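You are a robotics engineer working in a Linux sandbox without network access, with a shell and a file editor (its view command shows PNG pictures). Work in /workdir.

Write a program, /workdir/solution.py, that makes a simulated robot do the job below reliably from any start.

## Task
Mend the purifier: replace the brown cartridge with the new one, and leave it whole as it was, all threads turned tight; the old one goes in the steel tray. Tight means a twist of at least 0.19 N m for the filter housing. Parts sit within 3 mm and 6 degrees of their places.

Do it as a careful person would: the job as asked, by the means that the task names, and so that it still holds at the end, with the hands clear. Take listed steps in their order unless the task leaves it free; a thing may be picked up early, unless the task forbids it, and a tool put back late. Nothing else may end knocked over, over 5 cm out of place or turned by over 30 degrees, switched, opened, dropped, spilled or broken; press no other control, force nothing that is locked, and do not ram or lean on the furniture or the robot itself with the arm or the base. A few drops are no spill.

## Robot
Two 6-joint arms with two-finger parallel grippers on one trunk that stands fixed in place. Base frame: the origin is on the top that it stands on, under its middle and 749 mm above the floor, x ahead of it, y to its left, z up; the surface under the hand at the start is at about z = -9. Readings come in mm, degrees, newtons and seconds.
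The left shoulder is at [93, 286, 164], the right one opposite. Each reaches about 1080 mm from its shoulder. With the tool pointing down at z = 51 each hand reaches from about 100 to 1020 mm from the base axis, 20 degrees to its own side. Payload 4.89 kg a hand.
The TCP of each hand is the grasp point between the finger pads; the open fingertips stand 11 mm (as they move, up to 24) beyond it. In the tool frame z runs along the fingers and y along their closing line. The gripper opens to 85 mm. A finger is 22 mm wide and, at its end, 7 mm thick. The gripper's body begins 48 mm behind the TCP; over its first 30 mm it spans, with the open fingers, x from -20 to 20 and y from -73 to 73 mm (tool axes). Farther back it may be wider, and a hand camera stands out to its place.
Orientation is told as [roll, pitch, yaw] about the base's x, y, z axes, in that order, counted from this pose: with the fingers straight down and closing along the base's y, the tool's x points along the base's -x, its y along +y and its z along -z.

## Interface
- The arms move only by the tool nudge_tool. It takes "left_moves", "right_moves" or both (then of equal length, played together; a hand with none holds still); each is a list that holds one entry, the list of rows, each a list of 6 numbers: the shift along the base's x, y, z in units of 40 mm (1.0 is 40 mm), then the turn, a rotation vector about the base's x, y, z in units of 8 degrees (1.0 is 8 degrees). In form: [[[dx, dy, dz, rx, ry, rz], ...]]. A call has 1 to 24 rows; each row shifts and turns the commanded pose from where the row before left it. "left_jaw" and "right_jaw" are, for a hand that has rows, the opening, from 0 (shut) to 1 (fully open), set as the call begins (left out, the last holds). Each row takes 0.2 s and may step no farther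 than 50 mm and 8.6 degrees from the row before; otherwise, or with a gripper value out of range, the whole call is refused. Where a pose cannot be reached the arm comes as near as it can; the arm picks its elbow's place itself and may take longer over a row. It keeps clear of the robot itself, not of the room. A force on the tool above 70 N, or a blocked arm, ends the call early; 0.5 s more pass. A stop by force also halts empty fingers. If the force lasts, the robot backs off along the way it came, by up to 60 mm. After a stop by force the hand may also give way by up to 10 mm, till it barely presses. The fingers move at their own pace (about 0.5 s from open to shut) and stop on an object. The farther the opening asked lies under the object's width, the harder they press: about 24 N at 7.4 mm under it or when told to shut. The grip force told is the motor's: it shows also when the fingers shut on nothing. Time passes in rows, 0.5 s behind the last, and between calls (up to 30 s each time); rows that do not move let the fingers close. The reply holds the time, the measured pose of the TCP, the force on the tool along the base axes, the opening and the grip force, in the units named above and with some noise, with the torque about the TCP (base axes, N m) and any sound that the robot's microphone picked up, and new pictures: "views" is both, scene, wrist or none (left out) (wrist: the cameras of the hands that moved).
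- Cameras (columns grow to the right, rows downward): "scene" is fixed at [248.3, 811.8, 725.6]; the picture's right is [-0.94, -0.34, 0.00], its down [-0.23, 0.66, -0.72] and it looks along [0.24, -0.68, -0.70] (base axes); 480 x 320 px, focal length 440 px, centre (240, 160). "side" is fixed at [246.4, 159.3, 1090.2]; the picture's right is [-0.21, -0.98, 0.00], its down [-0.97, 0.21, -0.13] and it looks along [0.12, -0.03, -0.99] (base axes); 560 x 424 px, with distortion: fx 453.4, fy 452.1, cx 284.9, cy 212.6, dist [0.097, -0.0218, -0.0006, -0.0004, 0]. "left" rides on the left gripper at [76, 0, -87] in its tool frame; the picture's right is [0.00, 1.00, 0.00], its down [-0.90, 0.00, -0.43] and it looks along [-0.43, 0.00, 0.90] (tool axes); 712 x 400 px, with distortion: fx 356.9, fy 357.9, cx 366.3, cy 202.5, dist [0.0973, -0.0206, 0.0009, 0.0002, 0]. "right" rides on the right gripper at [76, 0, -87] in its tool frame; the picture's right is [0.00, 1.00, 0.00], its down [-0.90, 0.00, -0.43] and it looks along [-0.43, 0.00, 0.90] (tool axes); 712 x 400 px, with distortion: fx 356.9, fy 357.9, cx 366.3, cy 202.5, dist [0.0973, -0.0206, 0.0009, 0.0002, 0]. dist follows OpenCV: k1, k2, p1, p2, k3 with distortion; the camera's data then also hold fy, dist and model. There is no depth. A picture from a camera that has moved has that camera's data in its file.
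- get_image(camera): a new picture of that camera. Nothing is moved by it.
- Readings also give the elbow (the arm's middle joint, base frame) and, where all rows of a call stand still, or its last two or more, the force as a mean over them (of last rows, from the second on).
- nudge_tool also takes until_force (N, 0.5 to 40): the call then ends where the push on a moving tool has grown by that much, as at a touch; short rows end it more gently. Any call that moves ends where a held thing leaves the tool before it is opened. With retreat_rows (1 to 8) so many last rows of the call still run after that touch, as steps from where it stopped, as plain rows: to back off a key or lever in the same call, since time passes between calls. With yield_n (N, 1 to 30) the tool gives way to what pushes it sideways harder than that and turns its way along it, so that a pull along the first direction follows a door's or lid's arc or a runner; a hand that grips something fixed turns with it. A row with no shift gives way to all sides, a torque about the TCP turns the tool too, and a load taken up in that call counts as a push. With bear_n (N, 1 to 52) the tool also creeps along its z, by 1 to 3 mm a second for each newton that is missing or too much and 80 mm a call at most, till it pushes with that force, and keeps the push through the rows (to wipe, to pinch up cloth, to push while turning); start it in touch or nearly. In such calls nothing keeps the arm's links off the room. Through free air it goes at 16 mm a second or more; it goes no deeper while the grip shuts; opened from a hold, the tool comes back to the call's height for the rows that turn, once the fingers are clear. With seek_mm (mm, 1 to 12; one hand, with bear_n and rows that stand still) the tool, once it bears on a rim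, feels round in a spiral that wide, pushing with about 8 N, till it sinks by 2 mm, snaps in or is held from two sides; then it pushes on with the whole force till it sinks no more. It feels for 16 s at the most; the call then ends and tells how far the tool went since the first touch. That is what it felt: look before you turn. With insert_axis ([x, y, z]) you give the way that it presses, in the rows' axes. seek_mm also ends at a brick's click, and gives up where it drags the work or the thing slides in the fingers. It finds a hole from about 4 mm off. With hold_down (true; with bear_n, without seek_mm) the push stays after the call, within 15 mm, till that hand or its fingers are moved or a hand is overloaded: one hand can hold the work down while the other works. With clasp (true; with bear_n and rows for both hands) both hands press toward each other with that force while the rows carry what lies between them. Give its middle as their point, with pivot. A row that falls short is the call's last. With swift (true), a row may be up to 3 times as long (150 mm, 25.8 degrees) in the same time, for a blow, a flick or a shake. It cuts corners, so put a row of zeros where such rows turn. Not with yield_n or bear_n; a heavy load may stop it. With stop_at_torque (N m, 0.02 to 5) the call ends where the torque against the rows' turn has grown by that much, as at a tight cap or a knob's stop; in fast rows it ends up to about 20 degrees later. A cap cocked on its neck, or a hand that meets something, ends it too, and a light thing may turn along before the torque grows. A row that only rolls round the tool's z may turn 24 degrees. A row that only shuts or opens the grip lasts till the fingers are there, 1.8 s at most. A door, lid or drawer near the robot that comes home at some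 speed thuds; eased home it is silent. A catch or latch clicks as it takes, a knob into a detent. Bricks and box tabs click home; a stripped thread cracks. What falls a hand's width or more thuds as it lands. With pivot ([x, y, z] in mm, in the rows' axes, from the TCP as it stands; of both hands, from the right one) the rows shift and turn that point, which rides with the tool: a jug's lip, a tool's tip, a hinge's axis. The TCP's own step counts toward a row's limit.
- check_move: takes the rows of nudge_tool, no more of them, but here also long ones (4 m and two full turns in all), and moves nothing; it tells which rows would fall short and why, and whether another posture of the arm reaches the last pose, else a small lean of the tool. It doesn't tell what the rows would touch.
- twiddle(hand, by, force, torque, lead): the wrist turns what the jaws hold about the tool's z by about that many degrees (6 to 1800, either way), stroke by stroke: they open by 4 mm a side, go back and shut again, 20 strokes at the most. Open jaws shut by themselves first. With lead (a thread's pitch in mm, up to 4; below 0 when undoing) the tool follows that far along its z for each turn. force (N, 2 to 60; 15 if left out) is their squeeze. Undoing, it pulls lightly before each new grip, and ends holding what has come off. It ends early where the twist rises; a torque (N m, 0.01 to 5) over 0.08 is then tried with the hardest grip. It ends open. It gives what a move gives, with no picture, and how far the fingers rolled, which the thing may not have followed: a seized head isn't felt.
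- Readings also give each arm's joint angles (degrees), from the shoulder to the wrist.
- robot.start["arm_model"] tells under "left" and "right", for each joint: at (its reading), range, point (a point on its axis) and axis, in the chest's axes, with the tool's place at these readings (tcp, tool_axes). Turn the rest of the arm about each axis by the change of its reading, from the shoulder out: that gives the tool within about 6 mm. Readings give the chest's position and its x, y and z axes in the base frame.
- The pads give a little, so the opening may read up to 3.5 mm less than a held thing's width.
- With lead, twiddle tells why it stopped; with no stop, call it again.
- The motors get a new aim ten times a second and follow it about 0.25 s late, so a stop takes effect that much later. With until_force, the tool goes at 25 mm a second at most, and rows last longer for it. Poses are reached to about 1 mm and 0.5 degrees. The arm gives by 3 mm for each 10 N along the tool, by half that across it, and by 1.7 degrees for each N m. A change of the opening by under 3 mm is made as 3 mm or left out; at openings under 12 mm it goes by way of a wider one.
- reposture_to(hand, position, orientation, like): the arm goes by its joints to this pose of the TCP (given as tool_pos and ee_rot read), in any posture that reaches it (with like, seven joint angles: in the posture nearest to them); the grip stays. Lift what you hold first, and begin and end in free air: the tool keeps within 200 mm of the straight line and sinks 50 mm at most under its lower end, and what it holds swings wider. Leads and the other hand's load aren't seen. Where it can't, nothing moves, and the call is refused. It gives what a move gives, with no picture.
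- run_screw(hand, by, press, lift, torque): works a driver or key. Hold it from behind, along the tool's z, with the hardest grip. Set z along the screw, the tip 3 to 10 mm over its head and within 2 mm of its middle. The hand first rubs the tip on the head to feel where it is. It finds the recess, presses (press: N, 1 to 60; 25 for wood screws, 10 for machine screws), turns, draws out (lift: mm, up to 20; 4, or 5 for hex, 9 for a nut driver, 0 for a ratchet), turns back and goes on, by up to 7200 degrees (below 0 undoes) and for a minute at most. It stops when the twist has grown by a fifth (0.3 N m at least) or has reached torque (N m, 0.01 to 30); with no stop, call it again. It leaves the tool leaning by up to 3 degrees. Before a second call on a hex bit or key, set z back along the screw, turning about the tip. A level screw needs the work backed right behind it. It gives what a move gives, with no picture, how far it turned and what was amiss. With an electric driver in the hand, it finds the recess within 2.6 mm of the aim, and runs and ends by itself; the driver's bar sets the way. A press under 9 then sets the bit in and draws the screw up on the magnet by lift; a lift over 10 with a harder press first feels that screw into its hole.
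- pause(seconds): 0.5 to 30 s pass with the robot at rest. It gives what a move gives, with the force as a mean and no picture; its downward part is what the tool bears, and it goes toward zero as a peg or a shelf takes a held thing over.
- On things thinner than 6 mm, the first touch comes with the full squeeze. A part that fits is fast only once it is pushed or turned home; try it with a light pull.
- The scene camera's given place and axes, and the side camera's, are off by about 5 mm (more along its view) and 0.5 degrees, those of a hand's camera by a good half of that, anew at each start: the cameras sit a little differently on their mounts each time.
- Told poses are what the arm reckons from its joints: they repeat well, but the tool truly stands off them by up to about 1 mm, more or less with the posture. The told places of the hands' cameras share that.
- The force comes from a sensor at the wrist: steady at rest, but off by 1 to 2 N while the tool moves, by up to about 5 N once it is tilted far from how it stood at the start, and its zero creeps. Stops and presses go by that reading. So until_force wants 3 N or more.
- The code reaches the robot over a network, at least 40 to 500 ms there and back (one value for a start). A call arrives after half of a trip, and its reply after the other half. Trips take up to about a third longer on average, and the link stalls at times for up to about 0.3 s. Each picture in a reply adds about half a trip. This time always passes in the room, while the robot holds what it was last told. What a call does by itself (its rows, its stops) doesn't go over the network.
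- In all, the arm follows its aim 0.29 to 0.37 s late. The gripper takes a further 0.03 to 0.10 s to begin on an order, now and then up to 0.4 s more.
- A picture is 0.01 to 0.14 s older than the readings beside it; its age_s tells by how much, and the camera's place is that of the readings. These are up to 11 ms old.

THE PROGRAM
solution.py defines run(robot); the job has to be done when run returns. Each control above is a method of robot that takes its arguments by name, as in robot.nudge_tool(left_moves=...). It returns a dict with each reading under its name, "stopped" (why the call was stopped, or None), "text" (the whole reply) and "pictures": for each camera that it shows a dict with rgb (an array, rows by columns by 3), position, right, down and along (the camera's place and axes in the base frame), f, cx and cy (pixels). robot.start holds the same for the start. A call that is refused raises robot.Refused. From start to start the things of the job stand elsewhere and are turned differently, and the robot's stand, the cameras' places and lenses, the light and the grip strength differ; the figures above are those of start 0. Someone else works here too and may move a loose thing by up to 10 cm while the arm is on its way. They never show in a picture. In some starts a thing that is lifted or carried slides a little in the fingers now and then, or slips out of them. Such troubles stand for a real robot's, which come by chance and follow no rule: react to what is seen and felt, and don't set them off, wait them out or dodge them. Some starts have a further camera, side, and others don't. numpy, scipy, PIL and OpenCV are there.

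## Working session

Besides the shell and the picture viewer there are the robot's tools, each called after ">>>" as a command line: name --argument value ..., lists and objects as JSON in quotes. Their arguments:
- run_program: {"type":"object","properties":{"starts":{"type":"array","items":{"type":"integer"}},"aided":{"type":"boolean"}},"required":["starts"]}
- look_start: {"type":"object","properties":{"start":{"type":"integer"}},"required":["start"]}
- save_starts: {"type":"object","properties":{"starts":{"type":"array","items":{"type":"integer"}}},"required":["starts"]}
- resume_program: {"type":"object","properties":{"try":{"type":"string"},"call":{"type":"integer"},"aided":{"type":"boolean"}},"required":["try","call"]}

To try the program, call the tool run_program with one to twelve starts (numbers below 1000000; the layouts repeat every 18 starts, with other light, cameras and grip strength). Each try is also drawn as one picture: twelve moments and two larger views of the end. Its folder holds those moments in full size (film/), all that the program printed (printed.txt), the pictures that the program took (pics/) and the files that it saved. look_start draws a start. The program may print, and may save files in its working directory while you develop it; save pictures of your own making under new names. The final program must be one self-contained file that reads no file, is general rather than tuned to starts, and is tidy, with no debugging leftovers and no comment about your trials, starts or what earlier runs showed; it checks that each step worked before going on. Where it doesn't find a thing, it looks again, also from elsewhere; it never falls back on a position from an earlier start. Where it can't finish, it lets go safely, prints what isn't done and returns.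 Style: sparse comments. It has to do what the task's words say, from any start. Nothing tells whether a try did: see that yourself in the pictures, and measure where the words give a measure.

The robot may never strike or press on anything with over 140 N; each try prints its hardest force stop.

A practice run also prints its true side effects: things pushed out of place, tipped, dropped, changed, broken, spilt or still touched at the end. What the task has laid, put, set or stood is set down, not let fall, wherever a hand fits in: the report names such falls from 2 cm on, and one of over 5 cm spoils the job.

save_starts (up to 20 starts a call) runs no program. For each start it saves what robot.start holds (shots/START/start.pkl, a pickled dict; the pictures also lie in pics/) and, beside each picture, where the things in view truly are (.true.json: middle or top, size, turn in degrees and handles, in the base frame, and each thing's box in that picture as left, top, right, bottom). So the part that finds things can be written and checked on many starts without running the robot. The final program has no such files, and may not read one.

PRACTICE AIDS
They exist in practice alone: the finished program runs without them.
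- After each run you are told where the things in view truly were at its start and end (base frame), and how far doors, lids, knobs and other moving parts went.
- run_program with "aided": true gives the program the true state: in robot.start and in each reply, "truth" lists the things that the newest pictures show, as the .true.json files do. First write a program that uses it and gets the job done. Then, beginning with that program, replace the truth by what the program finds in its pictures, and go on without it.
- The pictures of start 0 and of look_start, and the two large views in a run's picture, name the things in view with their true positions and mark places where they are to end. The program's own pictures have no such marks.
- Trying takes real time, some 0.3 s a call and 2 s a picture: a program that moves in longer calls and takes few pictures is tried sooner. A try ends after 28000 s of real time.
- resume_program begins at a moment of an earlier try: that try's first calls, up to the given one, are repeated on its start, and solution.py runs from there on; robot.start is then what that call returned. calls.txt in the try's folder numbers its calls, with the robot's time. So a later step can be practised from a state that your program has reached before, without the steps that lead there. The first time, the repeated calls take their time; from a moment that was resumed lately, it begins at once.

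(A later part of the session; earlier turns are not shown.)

View /tmp/scene0.png

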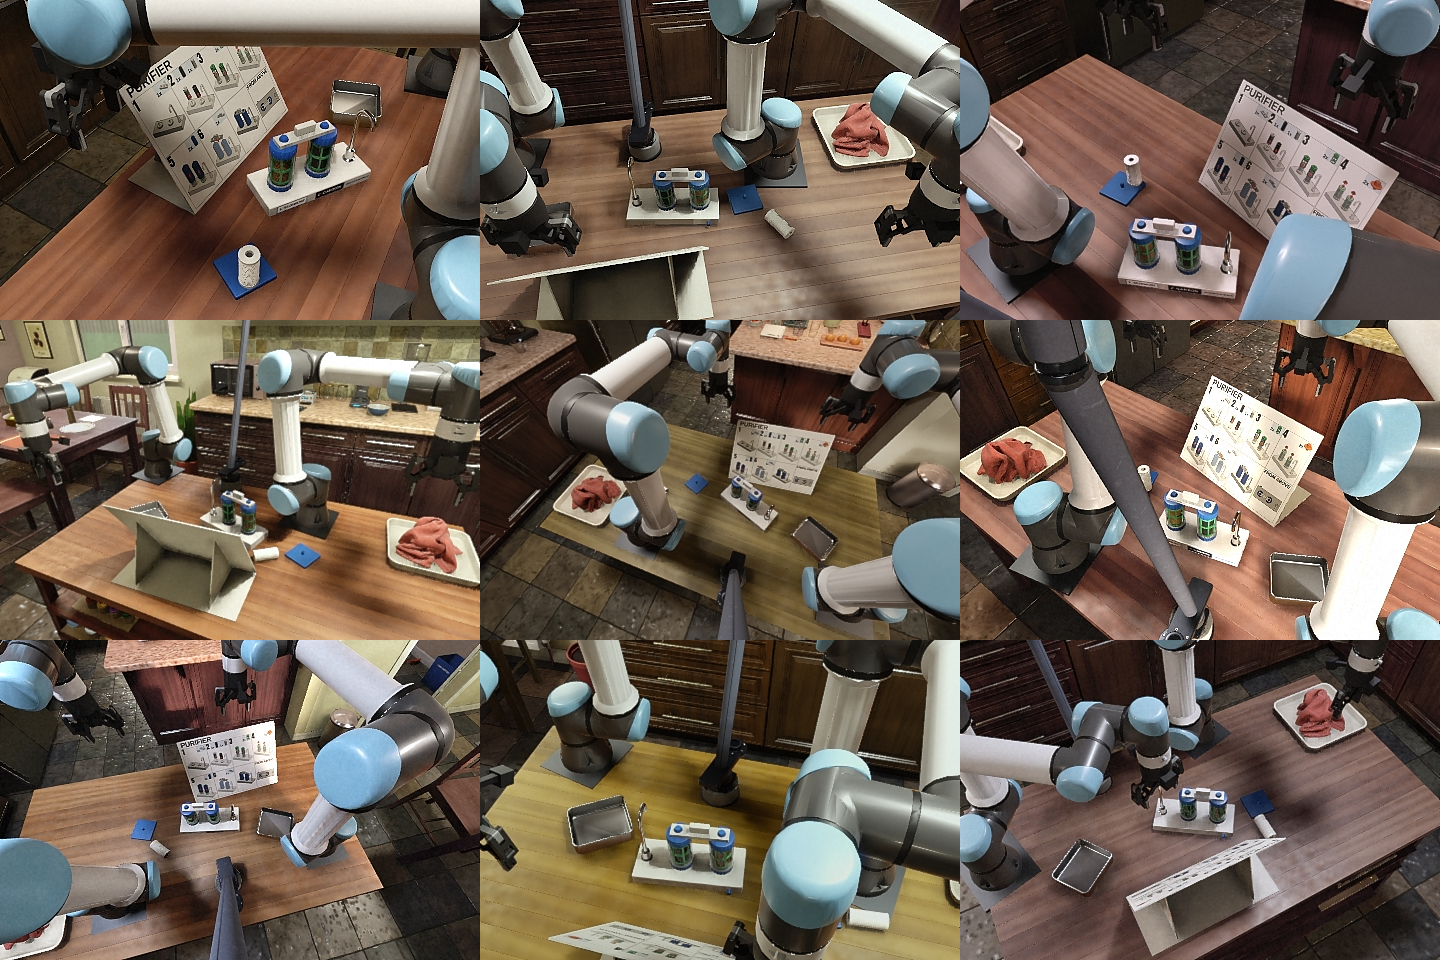

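View /tmp/scene1.png

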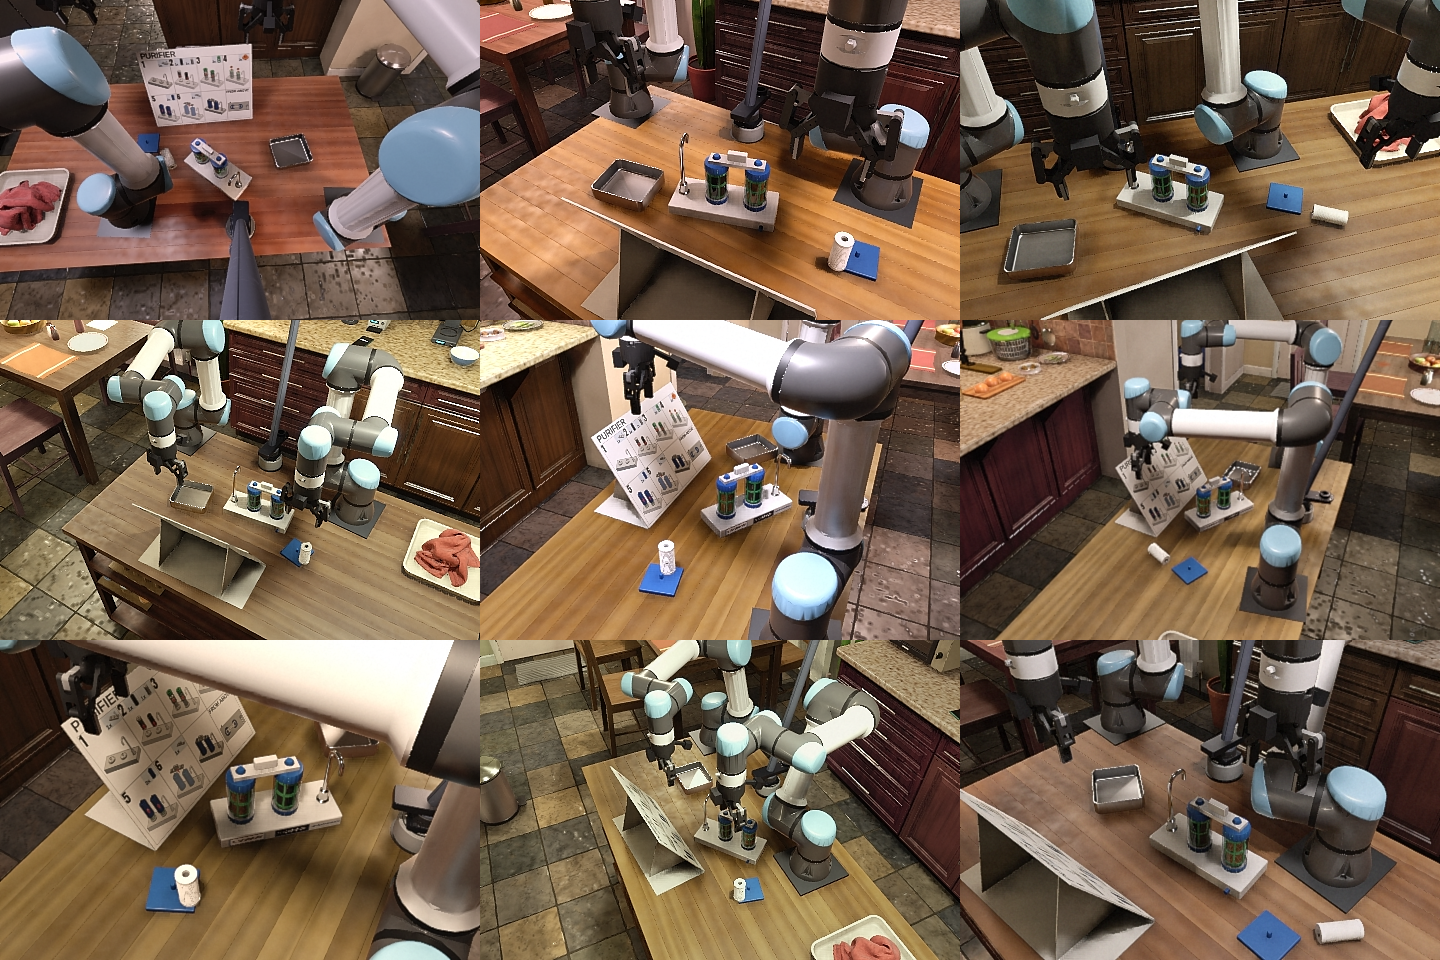

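View /tmp/side0.png

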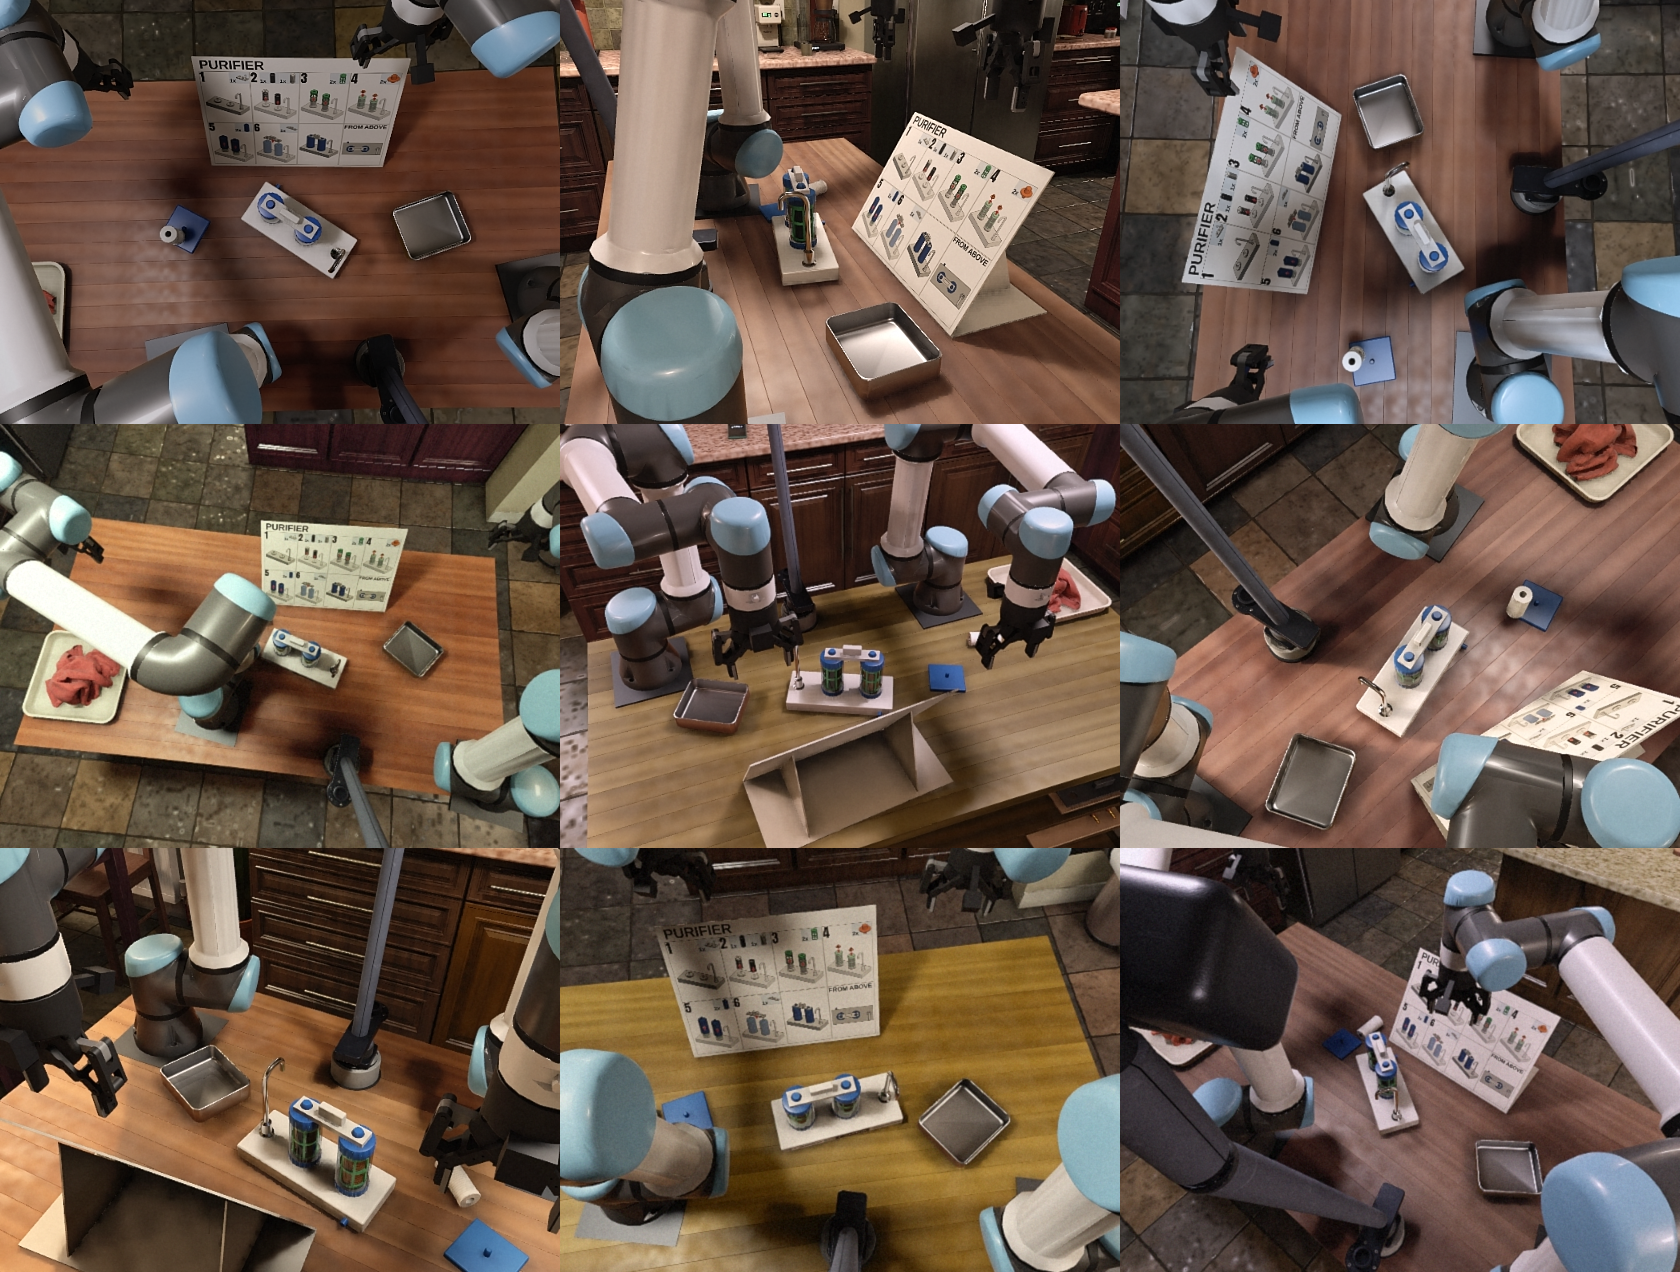

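```bash
mkdir -p /workdir/dev && cd /workdir && cat > dev/base.py <<'E'
import numpy as np, cv2, os, sys
from scipy.spatial.transform import Rotation as Rot

DOWN = np.diag([-1.0, 1.0, -1.0])
def rpy(r, p, y): return Rot.from_euler('xyz', [r, p, y], degrees=True).as_matrix() @ DOWN
def rz(a): return Rot.from_euler('z', a, degrees=True).as_matrix()
CAMP = np.array([76.0, 0, -87]); CAMA = np.array([-0.4293, 0, 0.9031])

class X:
    def __init__(s, robot):
        s.r = robot; s.last = robot.start
    def pos(s, h): return np.array(s.last[h + '_tool_pos'], float)
    def R(s, h): return rpy(*s.last[h + '_ee_rot'])
    def call(s, name, **k):
        s.last = getattr(s.r, name)(**k)
        if s.last['stopped']: print('STOP', s.last['stopped'])
        return s.last
    def st(s, h, tag=''):
        l = s.last
        print(tag, 't', l['clock'], l[h+'_tool_pos'], l[h+'_ee_rot'], 'F', l[h+'_wrist_force'], 'T', l[h+'_wrist_torque'], 'op', l[h+'_opening'], l[h+'_gripper_force'], 'q', l[h+'_joint angles'])
    def go(s, h, p, R=None, jaw=None, step=45, **k):
        p = np.array(p, float)
        d = p - s.pos(h)
        w = np.zeros(3) if R is None else Rot.from_matrix(R @ s.R(h).T).as_rotvec(degrees=True)
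        n = int(max(1, np.ceil(np.linalg.norm(d) / step), np.ceil(np.linalg.norm(w) / 8)))
        rows = [list(np.r_[d / n / 40, w / n / 8])] * n
        while rows:
            kk = dict(k) if len(rows) <= 24 else {a: b for a, b in k.items() if a != 'views'}
            kk[h + '_moves'] = [rows[:24]]; rows = rows[24:]
            if jaw is not None: kk[h + '_jaw'] = jaw / 85
            s.call('nudge_tool', **kk)
            if s.last['stopped']: break
        return s.last
    def jaw(s, h, w, **k):
        return s.call('nudge_tool', **{h + '_moves': [[[0] * 6]], h + '_jaw': w / 85}, **k)
    def lookat(s, h, target, dist, R, **k):
        cam = np.array(target) - dist * (R @ CAMA)
        return s.go(h, cam - R @ CAMP, R, views='wrist', **k)
E
cat dev/base.py > solution.py; cat >> solution.py <<'E'
def run(robot):
    print(os.getcwd(), os.listdir('.'), os.path.exists('/workdir/dev'))
    x = X(robot)
    print(robot.start['truth'])
    h='left'
    x.go('right', [450,-400,380])
    x.go(h, [400,350,380])
    x.lookat(h, [560,160,130], 260, rpy(0,-20,-13)); x.st(h)
    x.lookat(h, [520,-20,130], 260, rpy(0,-20,-13)); x.st(h)
    x.lookat(h, [356,131,150], 200, rpy(0,0,-45)); x.st(h)
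    print(x.last['text'])
    x.go(h, [356,131,215], rpy(0,0,-45), views='both'); x.st(h)
    x.go(h, [390,165,215], rpy(0,0,-45), views='wrist'); x.st(h)
    x.lookat(h, [390,165,150], 220, rpy(0,0,-135)); x.st(h)
    x.lookat(h, [390,165,100], 240, rpy(0,-40,-135)); x.st(h)
    x.lookat(h, [390,165,100], 240, rpy(0,-40,-90)); x.st(h)
    print(x.last.keys())
    print(x.last['truth'])
E
```

```text
(no output)
```

>>> run_program --starts '[0]' --aided true

```text
start 0: the program ran to its end; ended at 19 s after 10 calls; force stops 0; side effects: none; picture: runs/002_start0/film.png
truly, at the start (base frame, mm): purifier base middle [337.0, 112.0, 84.0], turned -135.0 degrees; new cartridge middle [382.0, 400.0, 44.0], turned 5.0 degrees; carbon block middle [322.0, 98.0, 76.0], turned -135.0 degrees; guard cage middle [390.0, 165.0, 80.0], turned -135.0 degrees; guard cage middle [322.0, 98.0, 80.0], turned -135.0 degrees; locking bar middle [356.0, 131.0, 155.0], turned -135.0 degrees; filter housing middle [390.0, 165.0, 89.0], turned -135.0 degrees; filter housing middle [322.0, 98.0, 89.0], turned -135.0 degrees; brown cartridge middle [390.0, 165.0, 76.0], turned -135.0 degrees; scrap top [281.0, -192.0, -5.0], turned -83.0 degrees; purifier leaflet middle [586.0, 60.0, 124.0], turned -103.0 degrees; peg stand middle [398.0, 379.0, 4.0], turned -130.0 degrees
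truly, at the end (base frame, mm): purifier base middle [337.0, 112.0, 84.0], turned -135.0 degrees; new cartridge middle [382.0, 400.0, 44.0], turned 5.0 degrees; carbon block middle [322.0, 98.0, 76.0], turned -135.0 degrees; guard cage middle [390.0, 165.0, 80.0], turned -135.0 degrees; guard cage middle [322.0, 98.0, 80.0], turned -135.0 degrees; locking bar middle [356.0, 131.0, 155.0], turned -135.0 degrees; filter housing middle [390.0, 165.0, 89.0], turned -135.0 degrees; filter housing middle [322.0, 98.0, 89.0], turned -135.0 degrees; brown cartridge middle [390.0, 165.0, 76.0], turned -135.0 degrees; scrap top [281.0, -192.0, -5.0], turned -83.0 degrees; peg stand middle [398.0, 379.0, 4.0], turned -130.0 degrees; purifier leaflet middle [586.0, 60.0, 124.0], turned -103.0 degrees
F [-0.9, 0.0, -0.2] T [-0.02, -0.14, 0.0] op 85.2 0.1 q [16.5, -12.0, 0.0, 113.2, 101.3, 89.9, -118.5]
 t 17.2 [463.5, 238.7, 182.6] [0.2, -40.0, -135.3] F [-0.5, -0.7, -0.3] T [0.02, -0.05, -0.01] op 85.2 0.0 q [-7.1, 8.1, 0.0, 106.2, 80.9, 66.7, -149.4]
 t 19.2 [390.0, 269.7, 181.3] [-0.3, -40.0, -89.7] F [-1.5, -0.1, -0.7] T [-0.07, -0.16, 0.16] op 85.2 0.1 q [-24.8, -20.5, 0.0, 134.9, 94.8, 54.4, -121.0]
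dict_keys(['stopped', 'text', 'clock', 'left_tool_pos', 'left_ee_rot', 'left_wrist_force', 'left_wrist_torque', 'left_opening', 'left_gripper_force', 'left_joint angles', 'left_elbow', 'right_tool_pos', 'right_ee_rot', 'right_wrist_force', 'right_wrist_torque', 'right_opening', 'right_gripper_force', 'right_joint angles', 'right_elbow', "left joints allow a turn about the tool's z of", 'chest position', 'chest axes', 'truth', 'pictures'])
[{'name': 'purifier base', 'centre': [337.0, 112.0, 84.0], 'size': [260.0, 110.0, 186.0], 'yaw': -135.0, 'tilt': 0, 'foot_top_z': [-9.0, 177.0]}, {'name': 'new cartridge', 'centre': [382.0, 400.0, 44.0], 'size': [38.0, 38.0, 83.0], 'yaw': 5.0, 'tilt': 0, 'foot_top_z': [3.0, 86.0]}, {'name': 'carbon block', 'centre': [322.0, 98.0, 76.0], 'size': [38.0, 38.0, 83.0], 'yaw': -135.0, 'tilt': 0, 'foot_top_z': [34.0, 117.0]}, {'name': 'guard cage', 'centre': [390.0, 165.0, 80.0], 'size': [46.0, 46.0, 81.0], 'yaw': -135.0, 'tilt': 0, 'foot_top_z': [39.0, 120.0]}, {'name': 'guard cage', 'centre': [322.0, 98.0, 80.0], 'size': [46.0, 46.0, 81.0], 'yaw': -135.0, 'tilt': 0, 'foot_top_z': [39.0, 120.0]}, {'name': 'locking bar', 'centre': [356.0, 131.0, 155.0], 'size': [128.0, 30.0, 32.0], 'yaw': -135.0, 'tilt': 0, 'foot_top_z': [139.0, 171.0]}, {'name': 'filter housing', 'centre': [390.0, 165.0, 89.0], 'size': [56.0, 56.0, 133.0], 'yaw': -135.0, 'tilt': 0, 'foot_top_z': [23.0, 156.0]}, {'name': 'filter housing', 'centre': [322.0, 98.0, 89.0], 'size': [56.0, 56.0, 133.0], 'yaw': -135.0, 'tilt': 0, 'foot_top_z': [23.0, 156.0]}, {'name': 'brown cartridge', 'centre': [390.0, 165.0, 76.0], 'size': [38.0, 38.0, 83.0], 'yaw': -135.0, 'tilt': 0, 'foot_top_z': [34.0, 117.0]}, {'name': 'scrap', 'top': [281.0, -192.0, -5.0], 'size': [144.0, 124.0], 'yaw': -83.0},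 {'name': 'peg stand', 'centre': [398.0, 379.0, 4.0], 'size': [90.0, 90.0, 26.0], 'yaw': -130.0, 'tilt': 0, 'foot_top_z': [-9.0, 17.0]}, {'name': 'purifier leaflet', 'centre': [586.0, 60.0, 124.0], 'size': [420.0, 193.0, 265.0], 'yaw': -103.0, 'tilt': 0, 'foot_top_z': [-9.0, 256.0]}]
```

```bash
cd /workdir && ls -R runs/002_start0; cut -c1-400 runs/002_start0/printed.txt; cat runs/002_start0/calls.txt | cut -c1-300
```

```text
runs/002_start0:
calls.txt
film
film.png
pics
printed.txt
solution.py

runs/002_start0/film:
00_0s.png
01_0s.png
02_6s.png
03_6s.png
04_6s.png
05_11s.png
06_11s.png
07_17s.png
08_17s.png
09_17s.png
10_19s.png
11_19s.png

runs/002_start0/pics:
000_left.json
000_left.png
000_right.json
000_right.png
000_scene.json
000_scene.png
000_side.json
000_side.png
003_left.json
003_left.png
005_left.json
005_left.png
006_left.json
006_left.png
007_left.json
007_left.png
007_scene.json
007_scene.png
008_left.json
008_left.png
009_left.json
009_left.png
010_left.json
010_left.png
012_left.json
012_left.png
/workdir/runs/002_start0 ['.link', 'solution.py', 'printed.txt', 'pics'] True
[{'name': 'purifier base', 'centre': [337.0, 112.0, 84.0], 'size': [260.0, 110.0, 186.0], 'yaw': -135.0, 'tilt': 0, 'foot_top_z': [-9.0, 177.0]}, {'name': 'new cartridge', 'centre': [382.0, 400.0, 44.0], 'size': [38.0, 38.0, 83.0], 'yaw': 5.0, 'tilt': 0, 'foot_top_z': [3.0, 86.0]}, {'name': 'carbon block', 'centre': [322.0, 98.0, 76.0], 'size': [38.0, 38.0, 83.0], 'yaw': -135.0, 'tilt': 0, 'foot_t
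 t 6.2 [477.9, 179.1, 257.0] [0.1, -19.6, -13.1] F [-0.5, 0.9, -0.2] T [-0.13, -0.06, -0.01] op 85.2 0.0 q [14.0, -11.1, 0.0, 120.3, 128.9, 90.4, 0.9]
 t 8.1 [438.2, -1.0, 256.0] [-0.2, -19.9, -12.8] F [-1.2, 1.5, -0.5] T [-0.21, -0.16, -0.04] op 85.2 0.1 q [37.9, 2.6, 0.0, 107.7, 128.6, 98.1, 23.7]
 t 9.9 [349.6, 137.7, 244.3] [-0.1, -0.4, -45.3] F [-0.4, -0.4, -0.2] T [0.06, -0.07, 0.01] op 85.2 0.1 q [24.7, -13.8, 0.0, 117.2, 103.7, 89.7, -20.6]
clock: 9.9
left_tool_pos: [349.6, 137.7, 244.3]
left_ee_rot: [-0.1, -0.4, -45.3]
left_wrist_force: [-0.4, -0.4, -0.2]
left_wrist_torque: [0.06, -0.07, 0.01]
left_opening: 85.2
left_gripper_force: 0.1
left_joint angles: [24.7, -13.8, 0.0, 117.2, 103.7, 89.7, -20.6]
left_elbow: [-34.9, 456.0, 577.2]
right_tool_pos: [450.0, -399.8, 380.4]
right_ee_rot: [0.0, 0.0, 0.0]
right_wrist_force: [0.1, -0.2, 0.2]
right_wrist_torque: [0.04, 0.02, 0.01]
right_opening: 85.2
right_gripper_force: 0.0
right_joint angles: [-17.1, -16.7, 0.0, 99.1, 82.5, 90.0, -17.1]
right_elbow: [-54.1, -377.0, 571.0]
left joints allow a turn about the tool's z of: [150.0, -190.0]
chest position: [0.2, 0.1, 164.1]
chest axes: [[1.0, 0.0001, 0.0], [-0.0001, 1.0, 0.0], [0.0, 0.0, 1.0]]
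 t 10.9 [355.4, 131.3, 214.6] [0.1, 0.3, -44.9] F [-1.0, -0.4, -0.1] T [0.04, -0.13, 0.02] op 85.2 0.0 q [25.5, -10.8, 0.0, 119.3, 108.3, 90.2, -19.3]
 t 12.1 [390.7, 165.4, 214.7] [-0.2, -0.3, -44.9] F [-0.6, 0.2, -0.2] T [-0.05, -0.12, 0.01] op 85.2 0.0 q [18.7, -10.5, 0.0, 119.2, 108.8, 89.7, -26.2]
 t 15.3 [402.2, 178.0, 262.1] [0.2, 0.0, -135.1] F [-0.9, 0.0, -0.2] T [-0.02, -0.14, 0.0] op 85.2 0.1 q [16.5, -12.0, 0.0, 113.2, 101.3, 89.9, -118.5]
 t 17.2 [463.5, 238.7, 182.6] [0.2, -40.0, -135.3] F [-0.5, -0.7, -0.3] T [0.02, -0.05, -0.01] op 85.2 0.0 q [-7.1, 8.1, 0.0, 106.2, 80.9, 66.7, -149.4]
 t 19.2 [390.0, 269.7, 181.3] [-0.3, -40.0, -89.7] F [-1.5, -0.1, -0.7] T [-0.07, -0.16, 0.16] op 85.2 0.1 q [-24.8, -20.5, 0.0, 134.9, 94.8, 54.4, -121.0]
dict_keys(['stopped', 'text', 'clock', 'left_tool_pos', 'left_ee_rot', 'left_wrist_force', 'left_wrist_torque', 'left_opening', 'left_gripper_force', 'left_joint angles', 'left_elbow', 'right_tool_pos', 'right_ee_rot', 'right_wrist_force', 'right_wrist_torque', 'right_opening', 'right_gripper_force', 'right_joint angles', 'right_elbow', "left joints allow a turn about the tool's z of", 'chest posi
[{'name': 'purifier base', 'centre': [337.0, 112.0, 84.0], 'size': [260.0, 110.0, 186.0], 'yaw': -135.0, 'tilt': 0, 'foot_top_z': [-9.0, 177.0]}, {'name': 'new cartridge', 'centre': [382.0, 400.0, 44.0], 'size': [38.0, 38.0, 83.0], 'yaw': 5.0, 'tilt': 0, 'foot_top_z': [3.0, 86.0]}, {'name': 'carbon block', 'centre': [322.0, 98.0, 76.0], 'size': [38.0, 38.0, 83.0], 'yaw': -135.0, 'tilt': 0, 'foot_t
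1 2.3 s nudge_tool
2 4.2 s nudge_tool
3 6.2 s nudge_tool
4 8.1 s nudge_tool
5 9.9 s nudge_tool
6 10.9 s nudge_tool
7 12.1 s nudge_tool
8 15.3 s nudge_tool
9 17.2 s nudge_tool
10 19.2 s nudge_tool
```

View /workdir/runs/002_start0/film.png

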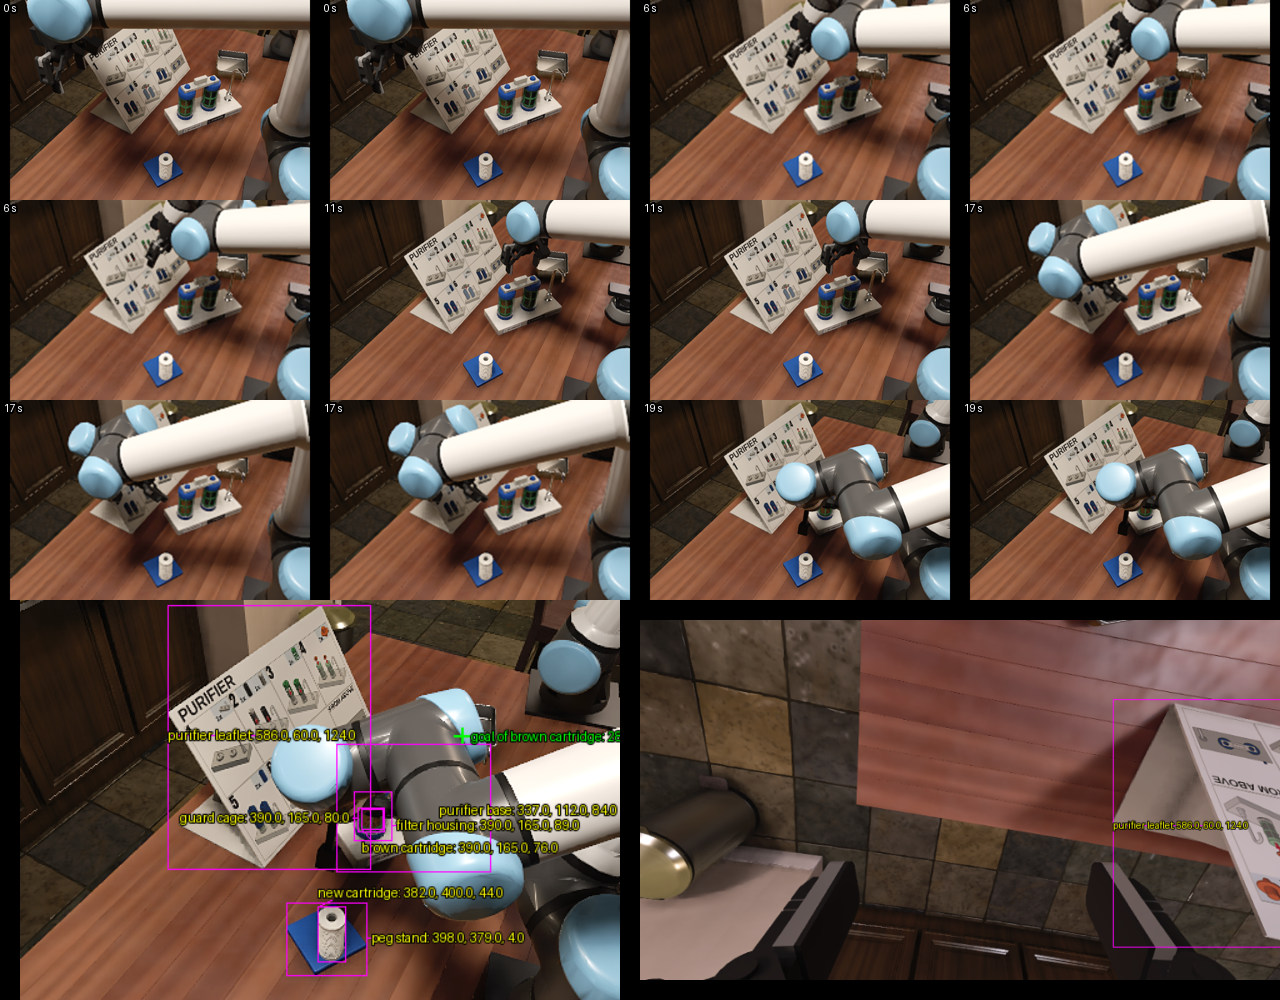

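```bash
cd /workdir && cat > dev/mont.py <<'E'
import sys, cv2, numpy as np, argparse
a=argparse.ArgumentParser(); a.add_argument('files',nargs='+'); a.add_argument('-c',type=int,default=2); a.add_argument('-s',type=float,default=1); a.add_argument('-r',action='store_true'); a.add_argument('-o',default='/tmp/m.png'); a.add_argument('--crop',type=int,nargs=4)
a=a.parse_args()
ims=[]
for f in a.files:
    im=cv2.imread(f)
    if a.crop: im=im[a.crop[1]:a.crop[3],a.crop[0]:a.crop[2]]
    if a.r: im=im[::-1,::-1]
    im=cv2.resize(im,None,fx=a.s,fy=a.s,interpolation=cv2.INTER_CUBIC if a.s>1 else cv2.INTER_AREA)
    p=f.split('/')
    cv2.putText(im,(p[-3]+' ' if len(p)>2 else '')+p[-1],(4,14),0,0.45,(0,255,255),1)
    ims.append(im)
H=max(i.shape[0] for i in ims);W=max(i.shape[1] for i in ims)
n=-(-len(ims)//a.c)
o=np.zeros((H*n,W*a.c,3),np.uint8)
for k,i in enumerate(ims): o[k//a.c*H:k//a.c*H+i.shape[0],k%a.c*W:k%a.c*W+i.shape[1]]=i
cv2.imwrite(a.o,o)
E
cd runs/002_start0/pics; python3 /workdir/dev/mont.py 003_left.png 005_left.png -c 1 -s 2 -r -o /tmp/a.png;  python3 /workdir/dev/mont.py 00[6-9]_left.png 01*_left.png -r -o /tmp/b.png
```

```text
(no output)
```

View /tmp/a.png

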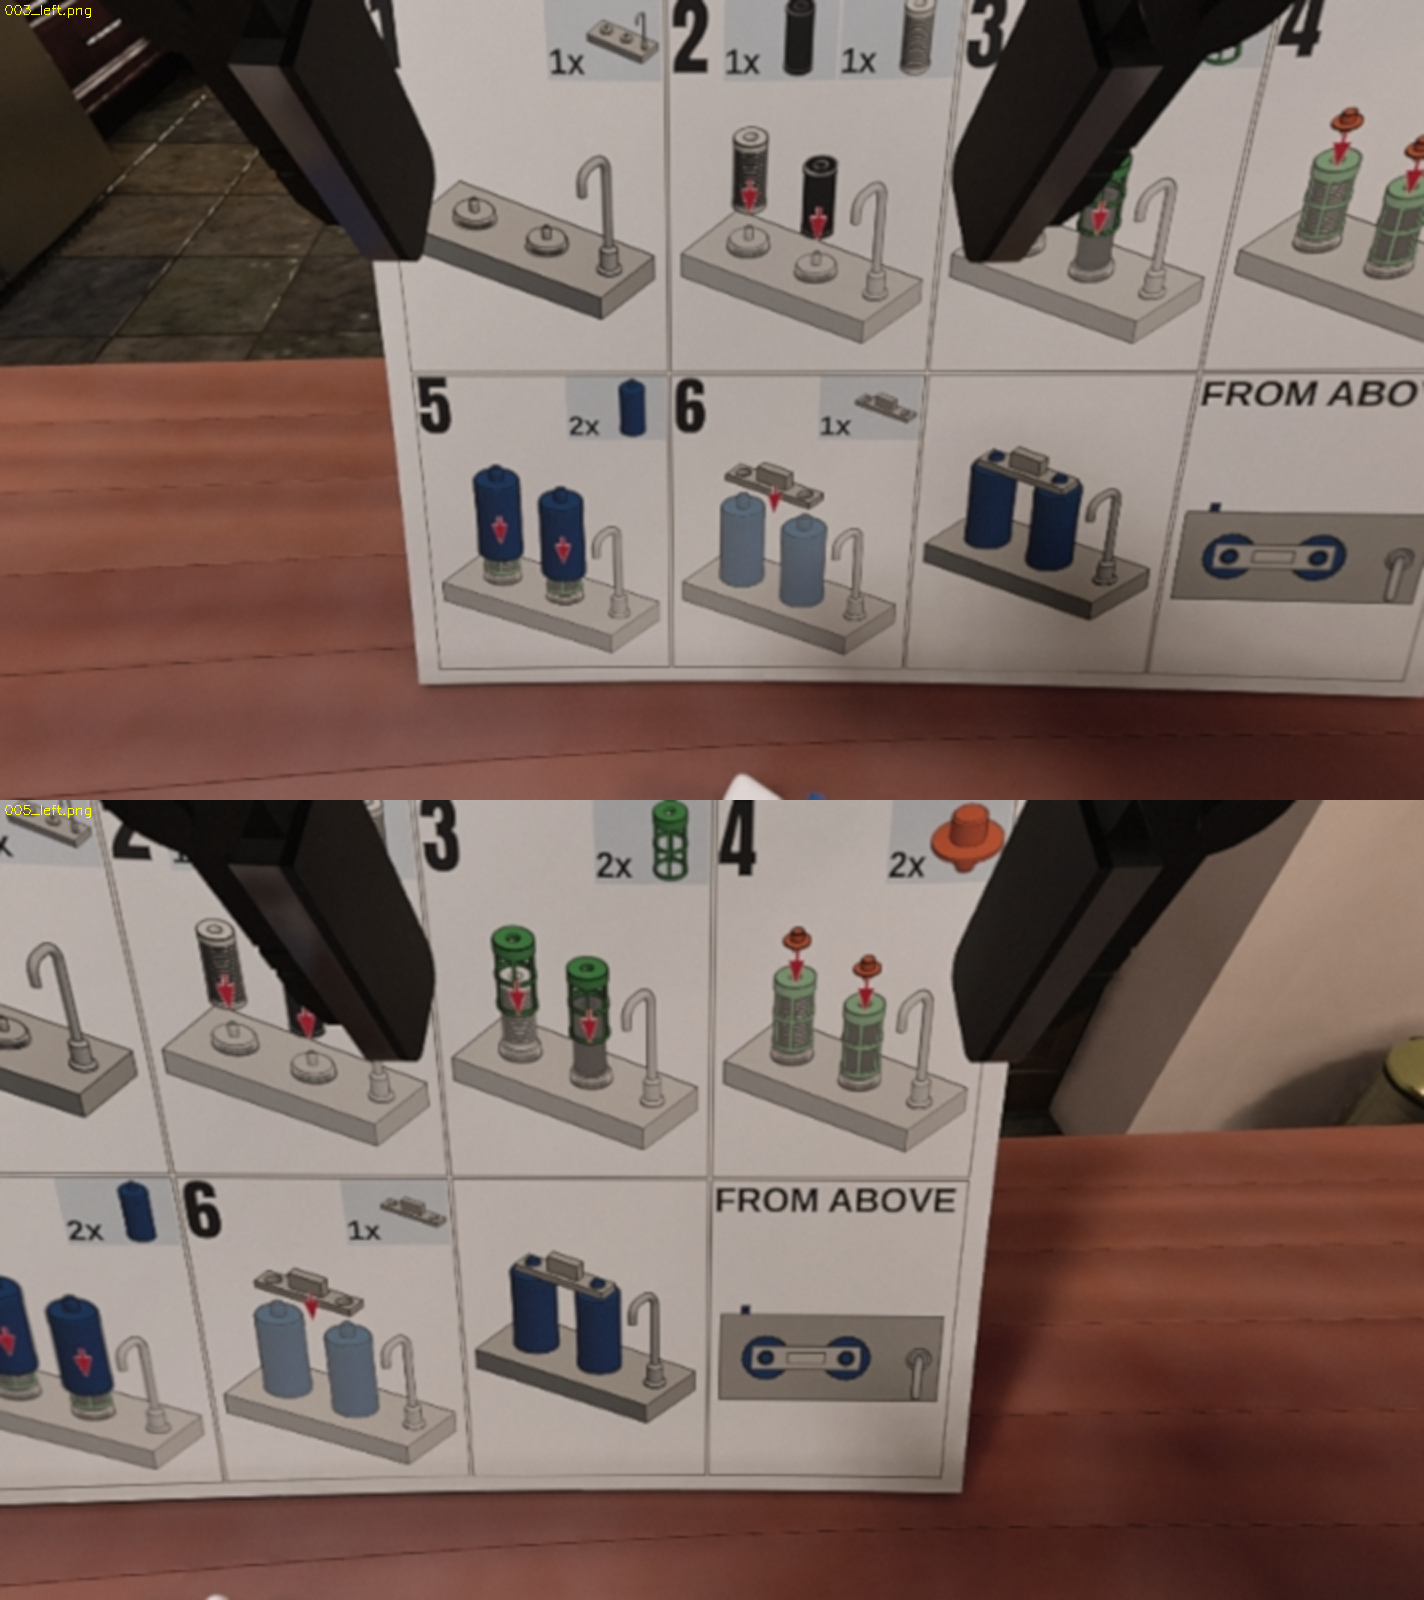

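View /tmp/b.png

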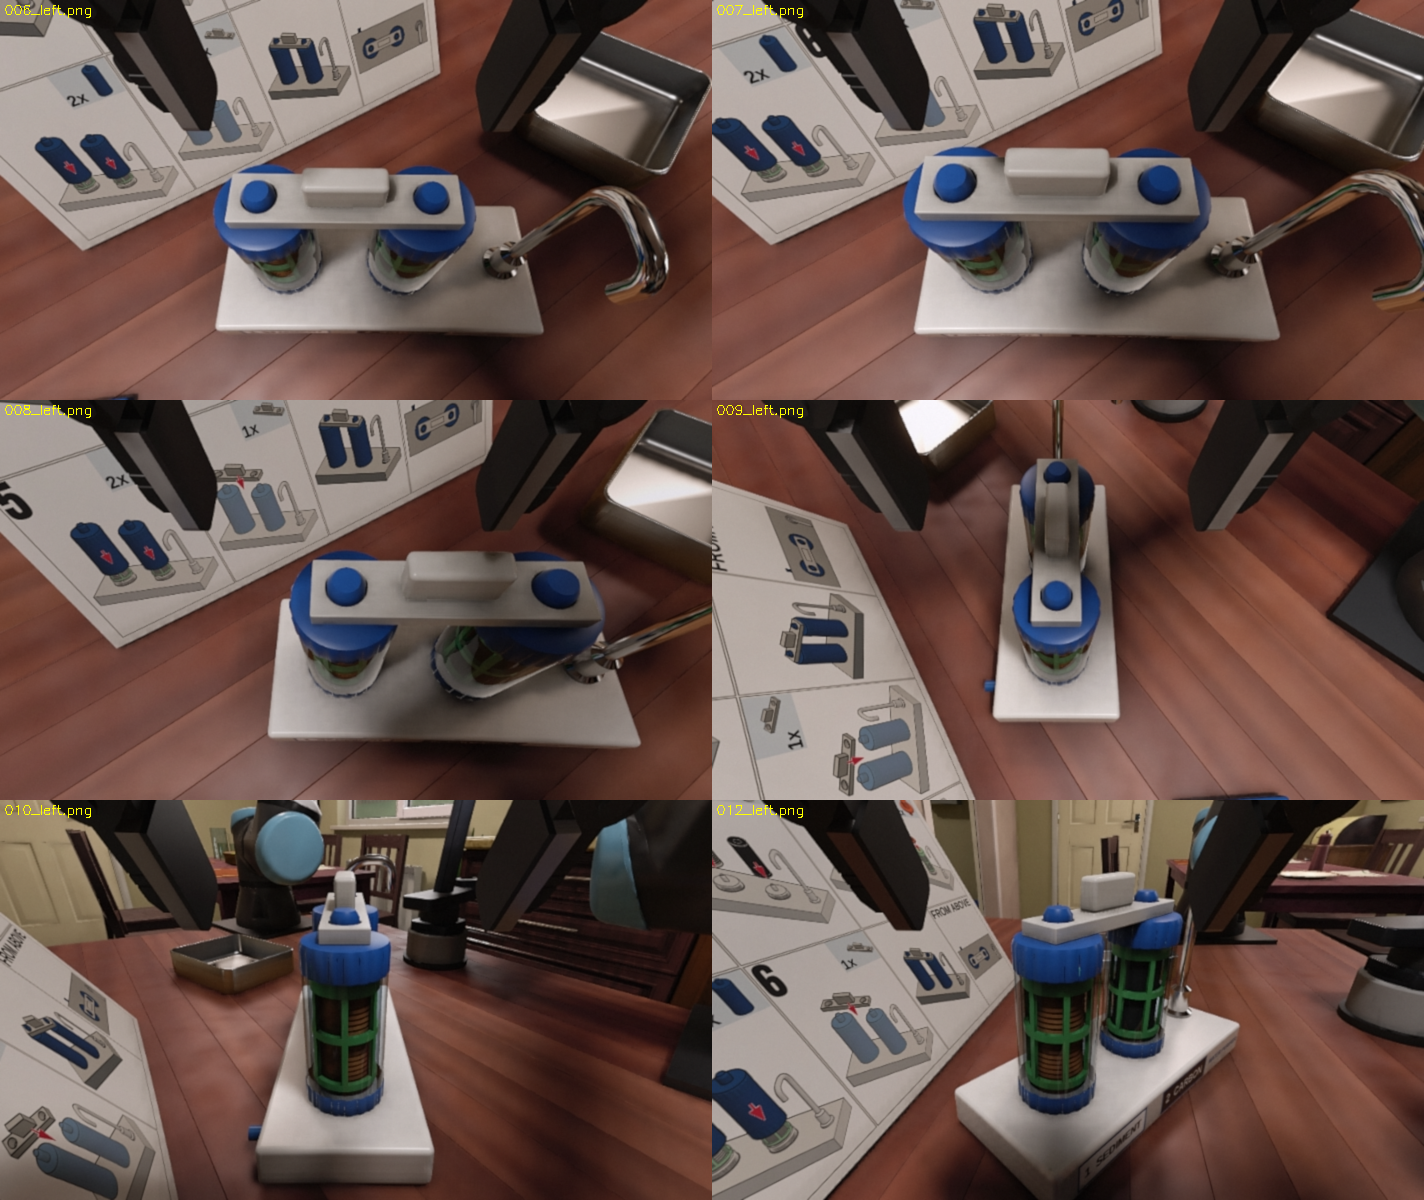

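```bash
cd /workdir && cat >> dev/base.py <<'E'
    def tr(s, *names):
        for t in s.last.get('truth', []):
            if not names or any(n in t['name'] for n in names):
                print('    ', t['name'], t.get('centre', t.get('top')), t.get('size'), 'yaw', t.get('yaw'), 'tilt', t.get('tilt'), t.get('foot_top_z'))
    def extra(s):
        std = ('clock', 'left_', 'right_', 'chest')
        print('   |', ' | '.join(l for l in s.last['text'].split('\n') if not l.startswith(std)))
E
cat dev/base.py > solution.py; cat >> solution.py <<'E'
def run(robot):
    x = X(robot)
    h='left'
    x.go('right', [450,-400,380])
    x.go(h, [400,350,380])
    R=rpy(0,0,45)
    x.go(h, [356,131.5,215], R, jaw=40, views='wrist'); x.st(h)
    x.go(h, [356,131.5,175], R, step=15); x.st(h)
    x.jaw(h, 0, views='wrist'); x.st(h,'grip'); x.extra()
    for z in (178,181,185,195):
        x.go(h, [356,131.5,z], R, step=3); x.st(h); x.extra()
    x.go(h, [356,131.5,240], R, views='both'); x.st(h); x.tr('bar','base')
    x.call('pause',seconds=1); x.st(h)
    x.go(h, [520,400,240], rpy(0,0,0)); x.st(h)
    x.go(h, [520,400,40], rpy(0,0,0)); x.st(h)
    x.go(h, [520,400,20], rpy(0,0,0), step=2, until_force=4); x.st(h); x.extra()
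    x.jaw(h, 40, views='both'); x.tr('bar')
    x.go(h, [520,400,240], rpy(0,0,0), jaw=40); x.st(h)
    R=rpy(0,0,-45)
    x.go(h, [390,165,240], R, jaw=85); x.st(h)
    x.go(h, [390,165,190], R, views='wrist'); x.st(h)
E
```

```text
(no output)
```

>>> run_program --starts '[0]' --aided true

```text
start 0: the program ran to its end; ended at 28 s after 18 calls; force stops 0; side effects: none; picture: runs/003_start0/film.png
truly, at the start (base frame, mm): purifier base middle [337.0, 112.0, 84.0], turned -135.0 degrees; new cartridge middle [382.0, 400.0, 44.0], turned 5.0 degrees; carbon block middle [322.0, 98.0, 76.0], turned -135.0 degrees; guard cage middle [390.0, 165.0, 80.0], turned -135.0 degrees; guard cage middle [322.0, 98.0, 80.0], turned -135.0 degrees; locking bar middle [356.0, 131.0, 155.0], turned -135.0 degrees; filter housing middle [390.0, 165.0, 89.0], turned -135.0 degrees; filter housing middle [322.0, 98.0, 89.0], turned -135.0 degrees; brown cartridge middle [390.0, 165.0, 76.0], turned -135.0 degrees; scrap top [281.0, -192.0, -5.0], turned -83.0 degrees; purifier leaflet middle [586.0, 60.0, 124.0], turned -103.0 degrees; peg stand middle [398.0, 379.0, 4.0], turned -130.0 degrees
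truly, at the end (base frame, mm): purifier base middle [337.0, 112.0, 84.0], turned -135.0 degrees; new cartridge middle [382.0, 400.0, 44.0], turned 5.0 degrees; carbon block middle [322.0, 98.0, 76.0], turned -135.0 degrees; guard cage middle [390.0, 165.0, 80.0], turned -135.0 degrees; guard cage middle [322.0, 98.0, 80.0], turned -135.0 degrees; locking bar middle [519.0, 400.0, 13.0], turned 179.0 degrees; filter housing middle [390.0, 165.0, 89.0], turned -135.0 degrees; filter housing middle [322.0, 98.0, 89.0], turned -135.0 degrees; brown cartridge middle [390.0, 165.0, 76.0], turned -135.0 degrees; scrap top [281.0, -192.0, -5.0], turned -83.0 degrees; purifier leaflet middle [586.0, 60.0, 124.0], turned -103.0 degrees; peg stand middle [398.0, 379.0, 4.0], turned -130.0 degrees; steel tray middle [281.0, -192.0, 11.0], turned -83.0 degrees
2] [-0.2, 0.0, 45.2] F [-0.7, -0.2, -1.2] T [0.02, -0.09, 0.0] op 13.9 23.7 q [25.3, -9.1, 0.0, 123.3, 114.4, 90.0, 70.5]
   | left joints allow a turn about the tool's z of: [240.0, -100.0]
 t 12.2 [356.2, 131.3, 184.8] [0.3, 0.1, 45.0] F [0.5, 0.0, -0.8] T [-0.02, -0.11, -0.03] op 13.9 23.5 q [25.4, -9.0, 0.0, 122.5, 113.2, 90.0, 70.4]
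   | left joints allow a turn about the tool's z of: [240.0, -100.0]
 t 13.8 [355.6, 131.2, 195.0] [0.2, 0.1, 45.0] F [-0.4, -0.3, -0.9] T [0.06, -0.06, 0.0] op 13.9 24.2 q [25.4, -9.8, 0.0, 121.5, 111.5, 90.0, 70.5]
   | left joints allow a turn about the tool's z of: [240.0, -100.0]
 t 14.9 [356.1, 131.7, 239.9] [-0.4, -0.1, 45.1] F [-0.6, 0.0, -0.8] T [0.0, -0.1, 0.01] op 13.9 24.0 q [25.3, -12.2, 0.0, 116.8, 104.9, 90.0, 70.4]
     purifier base [337.0, 112.0, 84.0] [260.0, 110.0, 186.0] yaw -135.0 tilt 0 [-9.0, 177.0]
     locking bar [356.0, 131.0, 219.0] [128.0, 30.0, 32.0] yaw -135.0 tilt 0 [203.0, 236.0]
 t 16.5 [356.2, 131.6, 239.9] [-0.4, -0.1, 45.1] F [-0.4, 0.0, -0.9] T [0.01, -0.07, 0.01] op 13.9 24.1 q [25.3, -12.2, 0.0, 116.8, 105.0, 90.0, 70.4]
 t 18.8 [520.0, 399.8, 239.9] [0.4, 0.0, 0.0] F [-0.1, -0.1, -0.8] T [-0.01, -0.02, 0.02] op 13.9 24.1 q [-14.2, -5.0, 0.0, 110.6, 105.7, 90.4, -14.2]
 t 20.5 [519.6, 399.5, 40.4] [-0.2, -0.1, 0.1] F [-0.9, -0.1, -0.4] T [0.01, -0.15, 0.01] op 13.9 24.0 q [-14.5, 11.6, 0.0, 128.0, 139.6, 89.8, -14.4]
STOP stopped in row 3 (left hand): the force on the tool changed by as much as was asked; the commanded pose now lies on the row's line, as far along as the tool got
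 t 21.6 [519.7, 399.4, 39.0] [-0.2, 0.0, 0.1] F [-1.0, 0.3, 0.6] T [-0.03, -0.13, 0.02] op 13.9 23.8 q [-14.5, 11.7, 0.0, 128.0, 139.6, 89.8, -14.4]
   | left joints allow a turn about the tool's z of: [160.0, -190.0] | stopped in row 3 (left hand): the force on the tool changed by as much as was asked; the commanded pose now lies on the row's line, as far along as the tool got
     locking bar [519.0, 400.0, 13.0] [128.0, 30.0, 32.0] yaw 179.0 tilt 7 [-9.0, 35.0]
 t 24.5 [520.5, 399.8, 240.5] [-0.1, -0.1, 0.1] F [-0.4, 0.2, -0.1] T [-0.04, -0.07, 0.0] op 40.1 0.1 q [-14.5, -5.0, 0.0, 110.5, 105.5, 89.8, -14.4]
 t 26.6 [389.3, 165.5, 239.7] [0.0, 0.2, -45.3] F [-0.9, 0.4, 0.0] T [-0.02, -0.11, -0.01] op 84.7 0.1 q [18.9, -11.5, 0.0, 116.1, 104.4, 90.0, -26.4]
 t 27.8 [389.7, 165.4, 189.9] [0.1, 0.2, -45.3] F [-0.4, -0.2, -0.1] T [0.02, -0.05, 0.02] op 84.7 0.1 q [19.0, -9.0, 0.0, 121.7, 112.6, 90.2, -26.3]
```

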